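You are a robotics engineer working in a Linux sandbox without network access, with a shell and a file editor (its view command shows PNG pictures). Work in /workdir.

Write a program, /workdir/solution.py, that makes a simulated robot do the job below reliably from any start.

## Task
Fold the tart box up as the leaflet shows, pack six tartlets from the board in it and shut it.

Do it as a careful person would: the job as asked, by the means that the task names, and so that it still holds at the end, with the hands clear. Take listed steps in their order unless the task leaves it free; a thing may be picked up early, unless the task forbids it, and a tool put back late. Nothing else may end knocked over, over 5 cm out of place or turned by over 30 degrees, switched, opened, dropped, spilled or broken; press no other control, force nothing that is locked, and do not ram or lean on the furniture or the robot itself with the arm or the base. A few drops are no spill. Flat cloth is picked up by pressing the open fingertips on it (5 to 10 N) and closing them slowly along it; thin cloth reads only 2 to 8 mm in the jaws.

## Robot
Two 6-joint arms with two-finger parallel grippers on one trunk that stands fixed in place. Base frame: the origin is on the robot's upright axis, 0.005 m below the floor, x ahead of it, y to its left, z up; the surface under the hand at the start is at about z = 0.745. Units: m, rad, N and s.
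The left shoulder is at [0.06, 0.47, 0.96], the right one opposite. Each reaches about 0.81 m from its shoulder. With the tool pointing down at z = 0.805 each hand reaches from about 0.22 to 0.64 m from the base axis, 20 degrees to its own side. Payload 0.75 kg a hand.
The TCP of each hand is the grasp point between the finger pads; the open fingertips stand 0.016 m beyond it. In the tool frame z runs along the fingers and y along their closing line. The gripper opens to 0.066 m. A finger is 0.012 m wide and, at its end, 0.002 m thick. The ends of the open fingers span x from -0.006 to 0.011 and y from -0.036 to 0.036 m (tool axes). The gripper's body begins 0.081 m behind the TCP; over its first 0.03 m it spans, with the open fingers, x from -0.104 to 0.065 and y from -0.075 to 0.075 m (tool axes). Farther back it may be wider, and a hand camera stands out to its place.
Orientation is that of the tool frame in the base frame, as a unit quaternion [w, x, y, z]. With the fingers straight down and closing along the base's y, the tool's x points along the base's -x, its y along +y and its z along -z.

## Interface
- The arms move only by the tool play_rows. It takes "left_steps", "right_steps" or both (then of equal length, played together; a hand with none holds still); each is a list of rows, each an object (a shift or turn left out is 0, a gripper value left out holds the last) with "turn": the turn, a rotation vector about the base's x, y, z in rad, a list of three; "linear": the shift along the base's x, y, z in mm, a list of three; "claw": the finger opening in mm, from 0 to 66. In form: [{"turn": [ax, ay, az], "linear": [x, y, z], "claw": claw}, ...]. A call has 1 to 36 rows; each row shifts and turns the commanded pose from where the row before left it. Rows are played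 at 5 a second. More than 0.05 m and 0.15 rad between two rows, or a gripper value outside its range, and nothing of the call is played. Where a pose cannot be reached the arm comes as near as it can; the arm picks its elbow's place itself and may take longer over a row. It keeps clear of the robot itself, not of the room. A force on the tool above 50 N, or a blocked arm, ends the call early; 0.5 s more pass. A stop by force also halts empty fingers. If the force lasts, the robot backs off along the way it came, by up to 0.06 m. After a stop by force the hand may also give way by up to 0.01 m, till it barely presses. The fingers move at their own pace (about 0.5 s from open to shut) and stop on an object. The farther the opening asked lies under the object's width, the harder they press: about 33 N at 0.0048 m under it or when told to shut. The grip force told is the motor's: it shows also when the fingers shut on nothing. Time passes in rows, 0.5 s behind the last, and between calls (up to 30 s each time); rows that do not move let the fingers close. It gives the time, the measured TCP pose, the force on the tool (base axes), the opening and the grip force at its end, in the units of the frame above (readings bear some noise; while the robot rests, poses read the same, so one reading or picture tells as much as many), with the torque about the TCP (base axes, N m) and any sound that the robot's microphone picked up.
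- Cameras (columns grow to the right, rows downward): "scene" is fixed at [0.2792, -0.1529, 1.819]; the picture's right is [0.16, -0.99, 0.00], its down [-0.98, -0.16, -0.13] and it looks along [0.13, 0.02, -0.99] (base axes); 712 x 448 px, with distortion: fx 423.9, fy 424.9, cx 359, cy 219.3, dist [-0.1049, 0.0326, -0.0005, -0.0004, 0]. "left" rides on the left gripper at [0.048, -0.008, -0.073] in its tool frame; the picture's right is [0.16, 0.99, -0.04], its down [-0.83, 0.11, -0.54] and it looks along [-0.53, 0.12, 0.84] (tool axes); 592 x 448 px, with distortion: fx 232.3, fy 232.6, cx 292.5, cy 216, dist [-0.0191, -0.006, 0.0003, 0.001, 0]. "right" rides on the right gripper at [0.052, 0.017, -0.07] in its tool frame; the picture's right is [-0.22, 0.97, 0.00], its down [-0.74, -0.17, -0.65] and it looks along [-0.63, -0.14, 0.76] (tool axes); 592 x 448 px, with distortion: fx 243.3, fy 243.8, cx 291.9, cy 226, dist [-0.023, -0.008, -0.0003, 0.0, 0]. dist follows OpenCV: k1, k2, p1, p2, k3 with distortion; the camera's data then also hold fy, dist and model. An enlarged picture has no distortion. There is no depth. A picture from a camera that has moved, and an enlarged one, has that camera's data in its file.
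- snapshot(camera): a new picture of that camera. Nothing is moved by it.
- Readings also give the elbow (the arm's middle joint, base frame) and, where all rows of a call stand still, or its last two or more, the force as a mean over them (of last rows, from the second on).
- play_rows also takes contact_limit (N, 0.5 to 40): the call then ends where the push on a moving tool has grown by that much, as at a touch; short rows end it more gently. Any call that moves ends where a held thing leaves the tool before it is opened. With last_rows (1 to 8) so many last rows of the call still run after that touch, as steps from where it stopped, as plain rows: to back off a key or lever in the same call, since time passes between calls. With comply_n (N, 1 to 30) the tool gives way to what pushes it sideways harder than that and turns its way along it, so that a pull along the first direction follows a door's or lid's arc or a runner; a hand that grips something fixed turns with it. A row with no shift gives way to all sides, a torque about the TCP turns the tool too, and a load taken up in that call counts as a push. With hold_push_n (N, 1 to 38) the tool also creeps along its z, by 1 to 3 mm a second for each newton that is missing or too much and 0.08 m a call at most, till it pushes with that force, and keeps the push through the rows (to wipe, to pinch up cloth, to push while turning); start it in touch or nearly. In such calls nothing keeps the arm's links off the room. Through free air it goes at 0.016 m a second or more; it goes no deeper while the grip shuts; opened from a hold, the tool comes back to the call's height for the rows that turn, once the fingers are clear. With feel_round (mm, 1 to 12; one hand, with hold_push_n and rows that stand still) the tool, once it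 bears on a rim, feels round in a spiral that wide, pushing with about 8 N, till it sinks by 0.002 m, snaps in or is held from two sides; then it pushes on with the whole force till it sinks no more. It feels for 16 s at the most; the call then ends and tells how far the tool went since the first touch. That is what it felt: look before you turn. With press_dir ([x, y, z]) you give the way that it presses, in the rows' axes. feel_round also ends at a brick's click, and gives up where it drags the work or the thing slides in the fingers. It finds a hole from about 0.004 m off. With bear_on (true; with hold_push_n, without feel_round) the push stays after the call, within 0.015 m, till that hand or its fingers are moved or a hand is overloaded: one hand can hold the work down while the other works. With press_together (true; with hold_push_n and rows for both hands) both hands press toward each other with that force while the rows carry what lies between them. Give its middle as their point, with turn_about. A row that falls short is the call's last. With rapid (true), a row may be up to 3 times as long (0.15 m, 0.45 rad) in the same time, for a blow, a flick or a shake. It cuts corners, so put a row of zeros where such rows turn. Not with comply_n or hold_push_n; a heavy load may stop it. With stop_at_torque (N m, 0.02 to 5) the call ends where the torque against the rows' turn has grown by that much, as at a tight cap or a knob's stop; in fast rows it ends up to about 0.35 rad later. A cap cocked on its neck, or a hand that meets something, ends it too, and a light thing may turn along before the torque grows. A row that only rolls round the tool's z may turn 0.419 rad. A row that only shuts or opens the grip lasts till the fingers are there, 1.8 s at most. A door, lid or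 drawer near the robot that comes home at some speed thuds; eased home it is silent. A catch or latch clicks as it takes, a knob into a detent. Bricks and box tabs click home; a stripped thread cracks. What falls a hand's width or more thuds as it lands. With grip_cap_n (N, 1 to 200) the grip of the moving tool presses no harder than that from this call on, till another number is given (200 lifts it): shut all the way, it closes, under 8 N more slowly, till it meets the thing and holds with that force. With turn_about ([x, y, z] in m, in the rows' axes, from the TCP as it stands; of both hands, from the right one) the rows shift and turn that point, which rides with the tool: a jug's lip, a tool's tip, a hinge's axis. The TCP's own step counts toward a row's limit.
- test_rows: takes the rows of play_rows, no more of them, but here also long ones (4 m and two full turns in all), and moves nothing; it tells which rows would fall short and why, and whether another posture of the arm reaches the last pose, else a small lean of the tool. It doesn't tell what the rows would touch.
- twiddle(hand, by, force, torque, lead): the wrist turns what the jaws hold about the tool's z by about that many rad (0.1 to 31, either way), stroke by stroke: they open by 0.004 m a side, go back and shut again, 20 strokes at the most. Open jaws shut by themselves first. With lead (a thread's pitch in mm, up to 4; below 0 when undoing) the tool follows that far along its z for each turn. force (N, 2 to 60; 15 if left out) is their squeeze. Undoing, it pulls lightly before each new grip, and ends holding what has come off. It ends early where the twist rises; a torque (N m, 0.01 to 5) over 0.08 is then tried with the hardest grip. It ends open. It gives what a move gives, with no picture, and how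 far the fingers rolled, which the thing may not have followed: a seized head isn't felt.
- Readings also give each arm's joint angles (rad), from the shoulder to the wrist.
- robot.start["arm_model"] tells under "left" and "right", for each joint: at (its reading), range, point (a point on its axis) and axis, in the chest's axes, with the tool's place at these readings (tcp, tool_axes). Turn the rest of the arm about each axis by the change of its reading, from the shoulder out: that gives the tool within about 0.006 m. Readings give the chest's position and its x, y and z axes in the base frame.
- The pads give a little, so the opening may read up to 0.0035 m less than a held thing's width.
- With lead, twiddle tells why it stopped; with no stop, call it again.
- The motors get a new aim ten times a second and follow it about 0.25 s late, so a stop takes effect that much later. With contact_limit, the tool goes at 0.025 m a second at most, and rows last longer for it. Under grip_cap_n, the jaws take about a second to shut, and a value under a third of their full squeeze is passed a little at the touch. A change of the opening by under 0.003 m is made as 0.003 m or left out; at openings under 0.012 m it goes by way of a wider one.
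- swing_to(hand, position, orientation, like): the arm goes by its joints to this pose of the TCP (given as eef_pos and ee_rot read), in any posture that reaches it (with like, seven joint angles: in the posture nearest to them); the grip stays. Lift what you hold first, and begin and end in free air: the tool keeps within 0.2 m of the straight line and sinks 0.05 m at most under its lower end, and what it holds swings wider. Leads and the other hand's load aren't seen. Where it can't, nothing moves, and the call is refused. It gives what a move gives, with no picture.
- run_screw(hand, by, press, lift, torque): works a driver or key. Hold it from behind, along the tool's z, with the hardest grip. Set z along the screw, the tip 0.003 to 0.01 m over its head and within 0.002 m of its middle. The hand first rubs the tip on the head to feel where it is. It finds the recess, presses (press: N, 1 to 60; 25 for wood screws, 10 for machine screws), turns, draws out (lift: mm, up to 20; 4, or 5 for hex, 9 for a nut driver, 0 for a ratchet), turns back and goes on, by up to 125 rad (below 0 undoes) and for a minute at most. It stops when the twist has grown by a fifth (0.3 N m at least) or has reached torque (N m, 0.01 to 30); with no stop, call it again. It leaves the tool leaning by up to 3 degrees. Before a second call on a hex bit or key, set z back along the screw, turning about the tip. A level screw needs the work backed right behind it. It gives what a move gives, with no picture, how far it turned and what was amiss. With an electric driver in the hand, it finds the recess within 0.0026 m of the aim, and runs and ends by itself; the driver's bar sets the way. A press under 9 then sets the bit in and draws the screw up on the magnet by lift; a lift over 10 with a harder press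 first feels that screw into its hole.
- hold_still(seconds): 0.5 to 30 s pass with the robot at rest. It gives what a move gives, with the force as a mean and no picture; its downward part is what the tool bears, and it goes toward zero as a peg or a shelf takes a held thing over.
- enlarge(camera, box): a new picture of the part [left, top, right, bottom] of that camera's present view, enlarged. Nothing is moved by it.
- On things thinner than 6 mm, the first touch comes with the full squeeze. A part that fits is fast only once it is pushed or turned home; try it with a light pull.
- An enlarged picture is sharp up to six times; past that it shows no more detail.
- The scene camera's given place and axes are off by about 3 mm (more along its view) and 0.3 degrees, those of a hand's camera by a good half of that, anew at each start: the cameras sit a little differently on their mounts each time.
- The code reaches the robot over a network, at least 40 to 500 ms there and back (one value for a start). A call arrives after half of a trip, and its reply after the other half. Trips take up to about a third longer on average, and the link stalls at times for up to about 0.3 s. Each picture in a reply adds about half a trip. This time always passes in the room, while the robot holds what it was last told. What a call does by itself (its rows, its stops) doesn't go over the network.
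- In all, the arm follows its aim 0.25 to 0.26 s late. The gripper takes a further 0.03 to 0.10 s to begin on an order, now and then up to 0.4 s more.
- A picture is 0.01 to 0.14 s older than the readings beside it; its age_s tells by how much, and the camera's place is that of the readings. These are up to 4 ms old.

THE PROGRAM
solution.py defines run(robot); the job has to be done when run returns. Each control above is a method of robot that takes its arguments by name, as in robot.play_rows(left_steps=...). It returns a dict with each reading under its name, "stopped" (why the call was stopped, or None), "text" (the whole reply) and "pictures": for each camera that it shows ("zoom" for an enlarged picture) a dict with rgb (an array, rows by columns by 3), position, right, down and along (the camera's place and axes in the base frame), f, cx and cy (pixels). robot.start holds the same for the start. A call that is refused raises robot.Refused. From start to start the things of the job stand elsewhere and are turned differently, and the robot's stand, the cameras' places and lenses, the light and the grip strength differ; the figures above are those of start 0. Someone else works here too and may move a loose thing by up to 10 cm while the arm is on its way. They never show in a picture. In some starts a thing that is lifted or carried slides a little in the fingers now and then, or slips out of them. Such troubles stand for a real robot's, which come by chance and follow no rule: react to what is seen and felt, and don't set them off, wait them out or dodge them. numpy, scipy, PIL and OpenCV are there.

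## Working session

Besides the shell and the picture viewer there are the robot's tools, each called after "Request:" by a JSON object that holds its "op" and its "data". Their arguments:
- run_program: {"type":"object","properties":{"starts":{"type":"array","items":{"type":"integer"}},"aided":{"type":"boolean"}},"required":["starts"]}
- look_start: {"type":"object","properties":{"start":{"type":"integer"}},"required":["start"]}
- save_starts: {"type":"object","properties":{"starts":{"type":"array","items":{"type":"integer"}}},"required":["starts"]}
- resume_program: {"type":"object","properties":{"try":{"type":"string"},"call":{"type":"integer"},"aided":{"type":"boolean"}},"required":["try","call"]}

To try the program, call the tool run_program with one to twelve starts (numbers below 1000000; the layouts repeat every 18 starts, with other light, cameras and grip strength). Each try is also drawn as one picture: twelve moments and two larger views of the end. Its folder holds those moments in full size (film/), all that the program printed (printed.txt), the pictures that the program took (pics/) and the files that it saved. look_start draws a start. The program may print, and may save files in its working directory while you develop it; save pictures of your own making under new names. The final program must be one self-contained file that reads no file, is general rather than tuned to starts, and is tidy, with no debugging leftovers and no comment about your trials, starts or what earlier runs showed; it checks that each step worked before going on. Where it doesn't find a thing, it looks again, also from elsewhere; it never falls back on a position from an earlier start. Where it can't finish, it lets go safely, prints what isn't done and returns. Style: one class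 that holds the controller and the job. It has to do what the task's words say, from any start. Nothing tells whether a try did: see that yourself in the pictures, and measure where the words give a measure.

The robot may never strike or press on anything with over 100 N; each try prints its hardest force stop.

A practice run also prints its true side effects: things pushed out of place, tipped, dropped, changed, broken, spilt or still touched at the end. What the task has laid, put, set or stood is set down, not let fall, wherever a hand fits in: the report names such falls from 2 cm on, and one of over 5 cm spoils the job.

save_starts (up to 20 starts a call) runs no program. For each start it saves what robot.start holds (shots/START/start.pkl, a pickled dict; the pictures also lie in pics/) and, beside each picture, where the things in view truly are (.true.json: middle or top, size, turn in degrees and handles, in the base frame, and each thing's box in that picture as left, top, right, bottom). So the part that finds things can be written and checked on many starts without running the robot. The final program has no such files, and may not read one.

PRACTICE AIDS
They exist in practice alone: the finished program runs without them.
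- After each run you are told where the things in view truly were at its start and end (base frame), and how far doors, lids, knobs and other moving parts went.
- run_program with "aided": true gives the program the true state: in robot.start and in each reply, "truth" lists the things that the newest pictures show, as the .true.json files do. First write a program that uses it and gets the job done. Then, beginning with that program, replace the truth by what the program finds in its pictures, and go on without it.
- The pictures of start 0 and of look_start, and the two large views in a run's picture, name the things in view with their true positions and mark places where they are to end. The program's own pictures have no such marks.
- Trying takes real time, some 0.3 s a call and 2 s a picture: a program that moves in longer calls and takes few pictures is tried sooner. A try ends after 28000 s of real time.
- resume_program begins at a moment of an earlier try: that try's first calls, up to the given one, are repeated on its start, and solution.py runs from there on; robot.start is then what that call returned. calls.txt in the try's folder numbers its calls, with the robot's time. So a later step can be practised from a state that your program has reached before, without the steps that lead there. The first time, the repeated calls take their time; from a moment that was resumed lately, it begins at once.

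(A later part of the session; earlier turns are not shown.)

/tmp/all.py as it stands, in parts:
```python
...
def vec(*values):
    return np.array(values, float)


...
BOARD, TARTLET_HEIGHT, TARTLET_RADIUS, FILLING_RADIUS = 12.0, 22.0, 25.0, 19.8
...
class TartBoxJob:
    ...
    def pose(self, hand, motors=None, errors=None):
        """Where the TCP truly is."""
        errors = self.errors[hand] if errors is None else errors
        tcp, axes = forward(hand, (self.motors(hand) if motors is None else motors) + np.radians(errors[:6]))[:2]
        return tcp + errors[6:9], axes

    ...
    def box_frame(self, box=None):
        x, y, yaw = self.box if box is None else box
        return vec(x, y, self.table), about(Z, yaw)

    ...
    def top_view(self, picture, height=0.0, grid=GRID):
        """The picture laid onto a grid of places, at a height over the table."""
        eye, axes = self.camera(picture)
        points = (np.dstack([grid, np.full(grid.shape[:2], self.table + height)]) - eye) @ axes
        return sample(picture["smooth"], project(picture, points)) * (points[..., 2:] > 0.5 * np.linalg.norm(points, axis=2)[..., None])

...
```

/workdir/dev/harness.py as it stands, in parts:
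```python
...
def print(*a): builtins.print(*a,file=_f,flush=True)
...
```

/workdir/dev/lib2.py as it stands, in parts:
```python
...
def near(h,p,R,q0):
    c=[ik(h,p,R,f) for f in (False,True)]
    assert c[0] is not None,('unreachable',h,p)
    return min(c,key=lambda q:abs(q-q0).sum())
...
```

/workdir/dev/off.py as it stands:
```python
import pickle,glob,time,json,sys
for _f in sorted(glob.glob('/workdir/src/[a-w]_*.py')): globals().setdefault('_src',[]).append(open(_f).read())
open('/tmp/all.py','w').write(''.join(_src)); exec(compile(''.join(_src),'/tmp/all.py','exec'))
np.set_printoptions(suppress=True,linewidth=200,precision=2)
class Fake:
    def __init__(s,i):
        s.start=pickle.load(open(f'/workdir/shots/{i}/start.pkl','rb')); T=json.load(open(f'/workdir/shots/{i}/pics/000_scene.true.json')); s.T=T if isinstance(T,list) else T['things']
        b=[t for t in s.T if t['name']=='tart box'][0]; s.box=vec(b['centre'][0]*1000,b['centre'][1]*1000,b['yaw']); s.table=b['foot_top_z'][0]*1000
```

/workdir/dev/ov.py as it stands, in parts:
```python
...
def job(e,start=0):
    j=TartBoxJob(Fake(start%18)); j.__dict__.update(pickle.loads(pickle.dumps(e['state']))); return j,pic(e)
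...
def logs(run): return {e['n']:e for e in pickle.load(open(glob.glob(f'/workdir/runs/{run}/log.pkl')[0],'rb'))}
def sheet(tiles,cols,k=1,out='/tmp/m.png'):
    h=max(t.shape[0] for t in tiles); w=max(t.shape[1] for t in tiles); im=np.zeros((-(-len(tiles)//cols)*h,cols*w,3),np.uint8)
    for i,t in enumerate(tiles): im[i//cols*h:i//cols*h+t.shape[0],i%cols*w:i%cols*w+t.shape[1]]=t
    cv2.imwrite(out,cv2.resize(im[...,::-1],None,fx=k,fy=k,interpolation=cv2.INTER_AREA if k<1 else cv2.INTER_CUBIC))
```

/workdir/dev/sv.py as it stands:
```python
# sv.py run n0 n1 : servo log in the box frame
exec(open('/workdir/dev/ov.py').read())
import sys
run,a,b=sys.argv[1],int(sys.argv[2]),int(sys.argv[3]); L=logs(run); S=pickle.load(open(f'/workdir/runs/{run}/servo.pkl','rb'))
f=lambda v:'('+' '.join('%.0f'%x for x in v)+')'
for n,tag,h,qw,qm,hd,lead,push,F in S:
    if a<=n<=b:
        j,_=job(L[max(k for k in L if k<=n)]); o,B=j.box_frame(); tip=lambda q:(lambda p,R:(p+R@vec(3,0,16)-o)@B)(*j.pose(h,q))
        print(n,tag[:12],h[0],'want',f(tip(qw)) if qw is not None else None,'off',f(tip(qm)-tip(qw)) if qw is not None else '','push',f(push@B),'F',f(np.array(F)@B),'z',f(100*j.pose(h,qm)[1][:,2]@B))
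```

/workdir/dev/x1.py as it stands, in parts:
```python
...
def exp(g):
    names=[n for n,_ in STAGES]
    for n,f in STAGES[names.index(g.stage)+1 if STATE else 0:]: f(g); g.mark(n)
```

```bash
cd /workdir; python3 dev/sv.py 105_start47 503 512 | cut -c1-110; for d in runs/105_* runs/102_*; do grep -h "lf~9[0-9]\|lf~1[01][0-9]\|lf~8[0-9]" $d/out.txt | head -1 | sed "s/^/${d##*_} /"; done
```

```text
503 approach r want (-1 -64 146) off (0 1 -3) push (0 0 0) F (8 12 -1) z (1 71 -71)
504 approach r want (-1 -64 146) off (0 -1 -2) push (0 0 0) F (4 3 -3) z (1 70 -71)
505 tuck_lid_fla r want (-1 -81 103) off (-0 2 2) push (0 0 0) F (0 1 2) z (2 71 -71)
506 tuck_lid_fla l want (2 87 28) off (2 1 -0) push (0 0 0) F (-5 3 2) z (-17 -17 -97)
507 tuck_lid_fla l want (2 87 28) off (3 3 0) push (-0 -6 0) F (-5 10 -0) z (-17 -17 -97)
507 tuck_lid_fla r want (-1 -67 91) off (5 -3 0) push (0 6 -2) F (-7 -18 5) z (2 70 -71)
508 tuck_lid_fla r want (-1 -70 70) off (6 2 17) push (0 5 -2) F (1 -9 14) z (2 72 -69)
509 tuck_lid_fla l want (2 87 28) off (5 4 -1) push (0 0 0) F (-1 3 2) z (-17 -17 -97)
509 tuck_lid_fla r want (-1 -73 70) off (4 -2 6) push (0 0 -2) F (5 4 2) z (2 71 -70)
511 tuck_lid_fla l want (4 -11 68) off (4 2 6) push (0 0 0) F (-5 6 11) z (-16 -57 -80)
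512 tuck_lid_fla r want (5 -108 117) off (-2 0 -4) push (0 0 -2) F (6 8 -3) z (-1 70 -71)
start39 478 look (-1 -3 -1) bw~93 l~78 lf~99 151/9 fw=89 l=79 lf=96 rbe=90
start41 448 look (1 -3 -1) bw~88 l~85 lf~98 161/62 rbe=90 bw=89 lf=93 l=85 lbe=90
start42 469 look (-3 -4 -0) bw~91 l~78 lf~98 210/28 lf=109 l=78
start44 447 look (-1 -4 -1) bw~91 l~81 lf~98 141/32 lbe=90 l=77 lf=108
start45 641 look (0 -2 -1) bw~91 l~81 lf~98 200/56 box=0 rbe=90 l=81 lbe=90 lf=95
start47 510 look (4 5 0) bw~92 l~76 lf~98 199/18 rbe=90 lf=86 l=80 lbe=90
start48 462 look (1 -1 -2) bw~90 l~81 lf~98 177/29 box=0 lbe=92 lf=100 l=79
start49 495 look (-2 -5 -1) bw~91 l~77 lf~98 212/52 bw=90 lf=108 l=78 rbe=90
start51 458 look (-1 -3 -1) bw~90 l~79 lf~98 183/53 box=(2 1 1) lbe=91 bw=90 lf=98 l=79
start19 425 look (0 -2 -1) bw~89 l~80 lf~98 241/50 box=0 lf=100 l=78 bw=90 rbe=90
start22 460 look (-2 -3 -2) bw~91 l~82 lf~98 188/31 rbe=90 lf=110 l=81 lbe=90
start28 471 look (0 -2 -1) bw~90 l~82 lf~98 157/17 box=0 lbe=91 lf=98 l=80
```

```bash
cd /workdir && python3 - <<'E'
exec(open('dev/ov.py').read())
f=lambda v:'('+' '.join('%.0f'%x for x in v)+')'
for d in sorted(glob.glob('runs/10[25]_*')):
    S=pickle.load(open(d+'/servo.pkl','rb')); T=[s for s in S if s[1]=='tuck_lid_flap'][:7]
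    if not T: continue
    L=logs(d[5:]); j,_=job(L[min(k for k in L if k>T[0][0])]); o,B=j.box_frame(); out=[]
    for n,tag,h,qw,qm,hd,lead,push,F in T[1:]:
        tip=lambda q:(lambda p,R:(p+R@vec(3,0,16)-o)@B)(*j.pose(h,q)); out.append(h[0]+f((tip(qm)-tip(qw))[1:])+'F'+f((np.array(F)@B)[1:]))
    print(d[-2:],*out,'lean %.0f'%np.degrees(np.arccos(-j.pose('right',T[0][4])[1][2,2])),'lf',j.T['lid flap']['now'])
E
```

```text
19 l(3 0)F(9 3) l(0 1)F(6 2) r(2 -1)F(-6 3) r(-0 -2)F(-4 5) l(-1 1)F(0 2) r(1 -2)F(3 0) lean 46 lf 99.8
22 l(-0 0)F(5 1) l(-2 0)F(8 2) r(0 -7)F(-13 3) r(1 -10)F(-5 6) l(-4 0)F(2 1) r(2 -8)F(10 -2) lean 27 lf 109.6
28 l(1 1)F(6 3) l(-1 1)F(9 3) r(3 -5)F(-9 3) r(2 -8)F(-2 4) l(-2 0)F(1 2) r(-0 -8)F(5 -4) lean 45 lf 98.2
39 l(1 1)F(6 1) l(-1 0)F(8 1) r(2 -0)F(-7 4) r(0 -2)F(-3 5) l(-2 1)F(2 2) r(-3 -3)F(3 -3) lean 45 lf 95.6
41 l(1 1)F(7 2) l(-0 1)F(10 2) r(-4 -3)F(-14 4) r(-4 -4)F(-5 3) l(-1 1)F(4 2) r(-3 -4)F(4 -3) lean 45 lf 92.9
42 l(-0 1)F(4 4) l(-1 1)F(6 -0) r(2 1)F(-9 3) r(1 -1)F(-5 4) l(-3 1)F(3 2) r(2 -4)F(8 -3) lean 45 lf 108.7
44 l(1 1)F(6 3) l(-1 0)F(9 1) r(2 1)F(-8 2) r(1 -1)F(-5 5) l(-2 0)F(4 2) r(1 -3)F(6 -0) lean 45 lf 108.2
45 l(1 -2)F(2 2) l(-2 -1)F(6 1) r(1 1)F(-11 4) r(-1 -4)F(-3 3) l(-2 -1)F(2 4) r(-2 -7)F(5 -4) lean 45 lf 95.4
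47 l(1 -0)F(2 2) l(3 0)F(10 -0) r(-3 0)F(-18 5) r(2 17)F(-9 14) l(4 -1)F(3 2) r(-2 6)F(4 2) lean 45 lf 86.1
48 l(3 1)F(10 4) l(-1 1)F(8 2) r(1 -2)F(-8 3) r(2 -2)F(-1 3) l(-1 1)F(2 3) r(-1 -5)F(3 -3) lean 46 lf 100.4
49 l(1 -1)F(4 2) l(-1 -1)F(10 2) r(2 -0)F(-8 2) r(2 -0)F(-4 4) l(-2 -1)F(2 1) r(1 -3)F(8 -3) lean 45 lf 108.0
51 l(1 1)F(6 2) l(-2 2)F(3 2) r(1 -1)F(-8 3) r(0 -1)F(-2 3) l(-3 2)F(0 2) r(-1 -4)F(3 -0) lean 45 lf 97.5
```

```bash
cd /workdir && grep -n -A14 "transfer left 78 \[ 391" runs/105_start45/out.txt | cut -c1-120 | head -8; grep -A6 "transfer right 68" runs/105_start48/out.txt | cut -c1-120; python3 - <<'E'
exec(open('dev/ov.py').read())
t=[]
for r,h in (('105_start45','left'),('105_start48','right')):
    L=logs(r); ns=[n for n,e in L.items() if e['pic']['camera']==h and e['gaps'][h]<50 and n>280]; print(ns)
    for n in (ns[2:9] if h=='left' else ns[:5]):
        j,p=job(L[n]); tp=j.pose(h,L[n]['motors'][h])[0]; near=min(j.tarts,key=lambda t:np.linalg.norm(np.array(t['centre'])*1000-tp)); print(n,(np.array(near['centre'])*1000-tp).round(),near['tilt'],round(tp[2]-j.table),end=' | ')
        t.append(cv2.putText(p['rgb'][90:350,130:450].copy(),str(n),(5,25),0,.8,(255,0,0),2))
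sheet(t,4,1)
E
```

```text
109:transfer left 78 [ 391. -130.   12.] -1 -45 -36
110-  !! ['stopped in row 5 (left hand): the held thing left the tool; the commanded pose is now the measured one']
111-holds [ 4. 13.] 42.6 0.0
112-433 look (0 -0 0) bw~22 l~-1 293/86 
113-transfer left 78 [ 390. -134.   12.] -1 -45 -36
114-  !! ['stopped in row 8 (left hand): the held thing left the tool; the commanded pose is now the measured one']
115-  !! ['stopped in row 5 (left hand): the held thing left the tool; the commanded pose is now the measured one']
116-holds [-4. 14.] 43.9 0.0
transfer right 68 [ 576. -151.   12.] 6 0 -27
holds [14. 25.] 45.0 2.3
337 look (-0 -0 0) bw~23 l~-6 247/165 
transfer left 32 [370.6  63.8   3.2] 187 45 0
holds [20. 47.] 45.9 1.4
359 look (-0 -0 0) bw~24 l~-5 267/142 
transfer right 48 [ 421. -147.   12.] 7 45 -18
[328, 354, 377, 403, 429, 452, 476, 495, 499, 522, 524, 528, 532, 541, 548, 554, 562, 612]
377 [  1.  -4. -10.] 0 88 | 403 [  4.  -3. -12.] 1 89 | 429 [ 67.  -7. -76.] 0 92 | 452 [  0. -12. -34.] 0 59 | 476 [ -2. -14. -31.] 0 57 | 495 [  1. -10. -11.] 1 52 | 499 [  3.  -2. -15.] 1 89 | [314, 333, 371, 387, 408, 430, 434]
314 [  4.   7. -17.] 1 90 | 333 [ 10.   6. -18.] 1 90 | 371 [  7.   7. -19.] 1 91 | 387 [ 10.   7. -16.] 0 87 | 408 [  4.   5. -19.] 1 92 | 
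```

View /tmp/m.png

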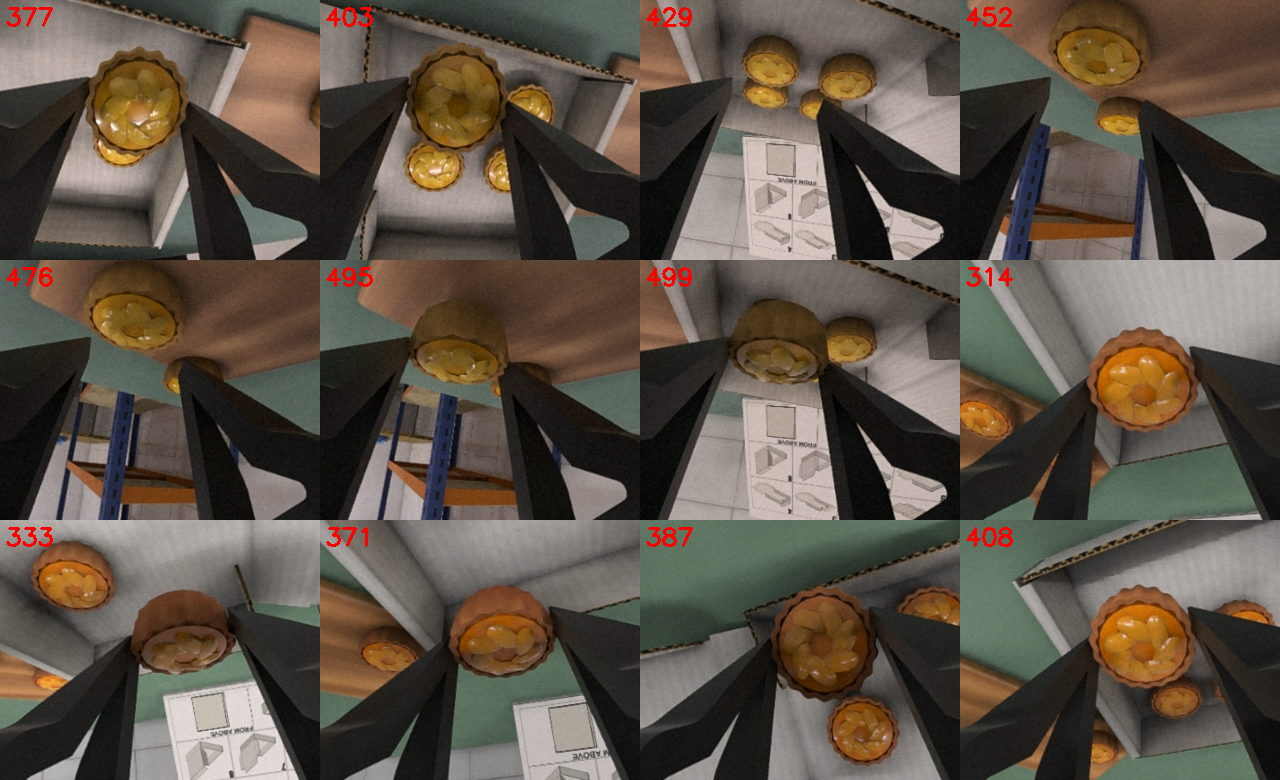

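```bash
cd /workdir
cat > /tmp/t.py <<'E'
exec(open('/workdir/dev/ov.py').read())
def ring(self,picture,floor,place,margin=42):
    low,high=place[:2]-margin,place[:2]+margin
    grid=np.dstack(np.mgrid[low[0]:high[0],low[1]:high[1]])
    view=self.top_view(picture,floor+TARTLET_HEIGHT-2,grid)
    slope=np.array(np.gradient(cv2.GaussianBlur(np.log(np.maximum(view@vec(1,1,-1),0)+20),(0,0),0.6)))
    offsets=np.mgrid[-25:26,-25:26]; ring=np.exp(-(np.hypot(*offsets)-FILLING_RADIUS)**2/0.8); inwards=-offsets*ring/ring.sum()/FILLING_RADIUS
    fit=sum(cv2.filter2D(part/(np.hypot(*slope)+0.02),-1,kernel) for part,kernel in zip(slope,inwards))[20:-20,20:-20]
    return fit.max(),*grid[20:-20,20:-20][np.unravel_index(fit.argmax(),fit.shape)],floor
f=lambda v:'('+' '.join('%.0f'%x for x in v)+')'
for d in sorted(glob.glob('/workdir/runs/10[25]_*')):
    L=logs(d.split('/')[-1]); o=[]; hov=None
    for n,e in L.items():
        h=e['pic']['camera']
        if h=='scene' or e['look'] or n<100: continue
        j,p=job(e); tcp,ax=j.pose(h,e['motors'][h]); mid=tcp+ax@vec(3,0,7.5); lean=np.degrees(np.arcsin(ax[2,0]))
        if e['gaps'][h]>52:
            b=max(ring(j,p,12+k,mid) for k in range(-14,15)); hov='%s%+.0f hov%.2f dz%.0f'%(h[0],lean,b[0],b[3]-12)
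        elif hov:
            b=max(ring(j,p,mid[2]-j.table-19+k,mid) for k in range(-14,15)); c=vec(b[1],b[2],b[3]+j.table+19)
            o.append(hov+' in%.2f%s'%(b[0],f(((c-mid)@ax)[::2]))); hov=None
    if o: print(d[-2:],' | '.join(o))
E
python3 /tmp/t.py
```

```text
19 r+1 hov0.84 dz-2 in0.76(-5 -0) | r-0 hov0.83 dz-1 in0.80(-4 0) | r-0 hov0.86 dz-2 in0.77(-4 5) | r-18 hov0.85 dz-1 in0.75(-3 6) | r+0 hov0.84 dz-2 in0.71(-8 5) | r+0 hov0.84 dz-1 in0.75(-5 4)
22 l-0 hov0.85 dz-1 in0.82(-2 1) | l-9 hov0.86 dz0 in0.80(1 8) | l-18 hov0.85 dz-1 in0.76(-3 -4) | l+36 hov0.84 dz-1 in0.85(-1 2) | l-36 hov0.84 dz-1 in0.67(2 6) | r-0 hov0.85 dz-4 in0.80(-2 3) | l+0 hov0.82 dz-2 in0.80(-3 -0)
28 r-9 hov0.85 dz-2 in0.86(-2 -1) | l+27 hov0.85 dz0 in0.83(3 1) | r-18 hov0.86 dz-1 in0.83(-3 -1) | l-36 hov0.85 dz-1 in0.60(-1 -0) | r+0 hov0.85 dz-3 in0.85(-0 2) | r-9 hov0.86 dz-1 in0.85(0 1)
39 r+0 hov0.86 dz0 in0.78(-4 4) | r+0 hov0.84 dz-2 in0.76(-4 2) | r+0 hov0.85 dz-2 in0.78(-4 2) | r-9 hov0.85 dz-1 in0.75(-0 10) | r+0 hov0.85 dz-2 in0.74(-3 6) | r-0 hov0.86 dz-1 in0.79(-3 3)
41 r+0 hov0.84 dz-3 in0.73(-4 4) | r-0 hov0.86 dz-4 in0.75(-3 8) | r+0 hov0.84 dz-4 in0.70(-6 5) | r-18 hov0.86 dz-1 in0.66(-5 6) | r+0 hov0.85 dz-5 in0.79(-2 10) | r-0 hov0.86 dz-3 in0.72(-5 6)
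42 l-9 hov0.85 dz1 in0.70(1 -2) | l-18 hov0.85 dz0 in0.75(2 -12) | l+36 hov0.85 dz1 in0.76(-6 1) | l+36 hov0.86 dz1 in0.71(5 -1) | r-36 hov0.86 dz-2 in0.56(-5 15) | l-0 hov0.86 dz-9 in0.74(-1 4) | l-36 hov0.85 dz1 in0.82(5 -9)
44 r-0 hov0.86 dz-1 in0.77(-5 6) | r+9 hov0.84 dz-1 in0.81(-6 5) | r-9 hov0.87 dz-2 in0.78(-3 6) | r+27 hov0.83 dz-1 in0.77(-5 7) | r+0 hov0.84 dz-2 in0.75(-3 6) | r-9 hov0.85 dz-2 in0.76(4 10)
45 l+0 hov0.85 dz-2 in0.74(-4 3) | l-0 hov0.85 dz-5 in0.74(-4 12) | l+9 hov0.85 dz-5 in0.73(-1 3) | l+18 hov0.84 dz-5 in0.75(-1 6) | l-36 hov0.84 dz-6 in0.47(7 -20) | l-36 hov0.85 dz-5 in0.56(22 -5) | l-36 hov0.83 dz-6 in0.63(20 1) | l-36 hov0.83 dz-8 in0.73(3 -2) | l+0 hov0.85 dz-11 in0.79(-3 4) | r+0 hov0.87 dz-3 in0.80(-3 6) | l+0 hov0.86 dz-3 in0.77(-2 3)
47 l-0 hov0.85 dz-6 in0.74(-5 4) | l+0 hov0.85 dz-3 in0.79(-2 10) | l-0 hov0.84 dz-5 in0.75(-4 5) | l-9 hov0.86 dz-3 in0.76(-3 5) | l+9 hov0.86 dz-4 in0.60(-18 -12) | l+0 hov0.85 dz-7 in0.79(0 8) | l-36 hov0.85 dz-5 in0.57(-3 13)
48 r+0 hov0.87 dz-3 in0.83(-3 -0) | r-27 hov0.85 dz-1 in0.61(-7 5) | l+0 hov0.87 dz-9 in0.82(0 2) | r-18 hov0.86 dz-4 in0.73(-4 4) | r+36 hov0.87 dz-2 in0.82(-2 2) | r+0 hov0.86 dz-3 in0.77(2 -8) | r-9 hov0.87 dz-3 in0.81(-2 8)
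49 l-9 hov0.83 dz1 in0.82(-3 -5) | l+27 hov0.84 dz1 in0.82(-2 1) | l+36 hov0.80 dz1 in0.80(-7 5) | r-0 hov0.83 dz-2 in0.82(-1 1) | l-9 hov0.84 dz1 in0.75(-3 1) | r-18 hov0.84 dz0 in0.72(-6 1) | r-27 hov0.86 dz-1 in0.65(-4 -0) | l-10 hov0.86 dz0 in0.82(-3 -4)
51 r+0 hov0.86 dz3 in0.78(1 -13) | r-0 hov0.85 dz2 in0.80(-1 -2) | r-10 hov0.86 dz3 in0.82(-5 -6) | r-18 hov0.85 dz1 in0.71(-3 2) | r-18 hov0.85 dz2 in0.66(-3 -2) | r-36 hov0.85 dz4 in0.62(-2 -1)
```

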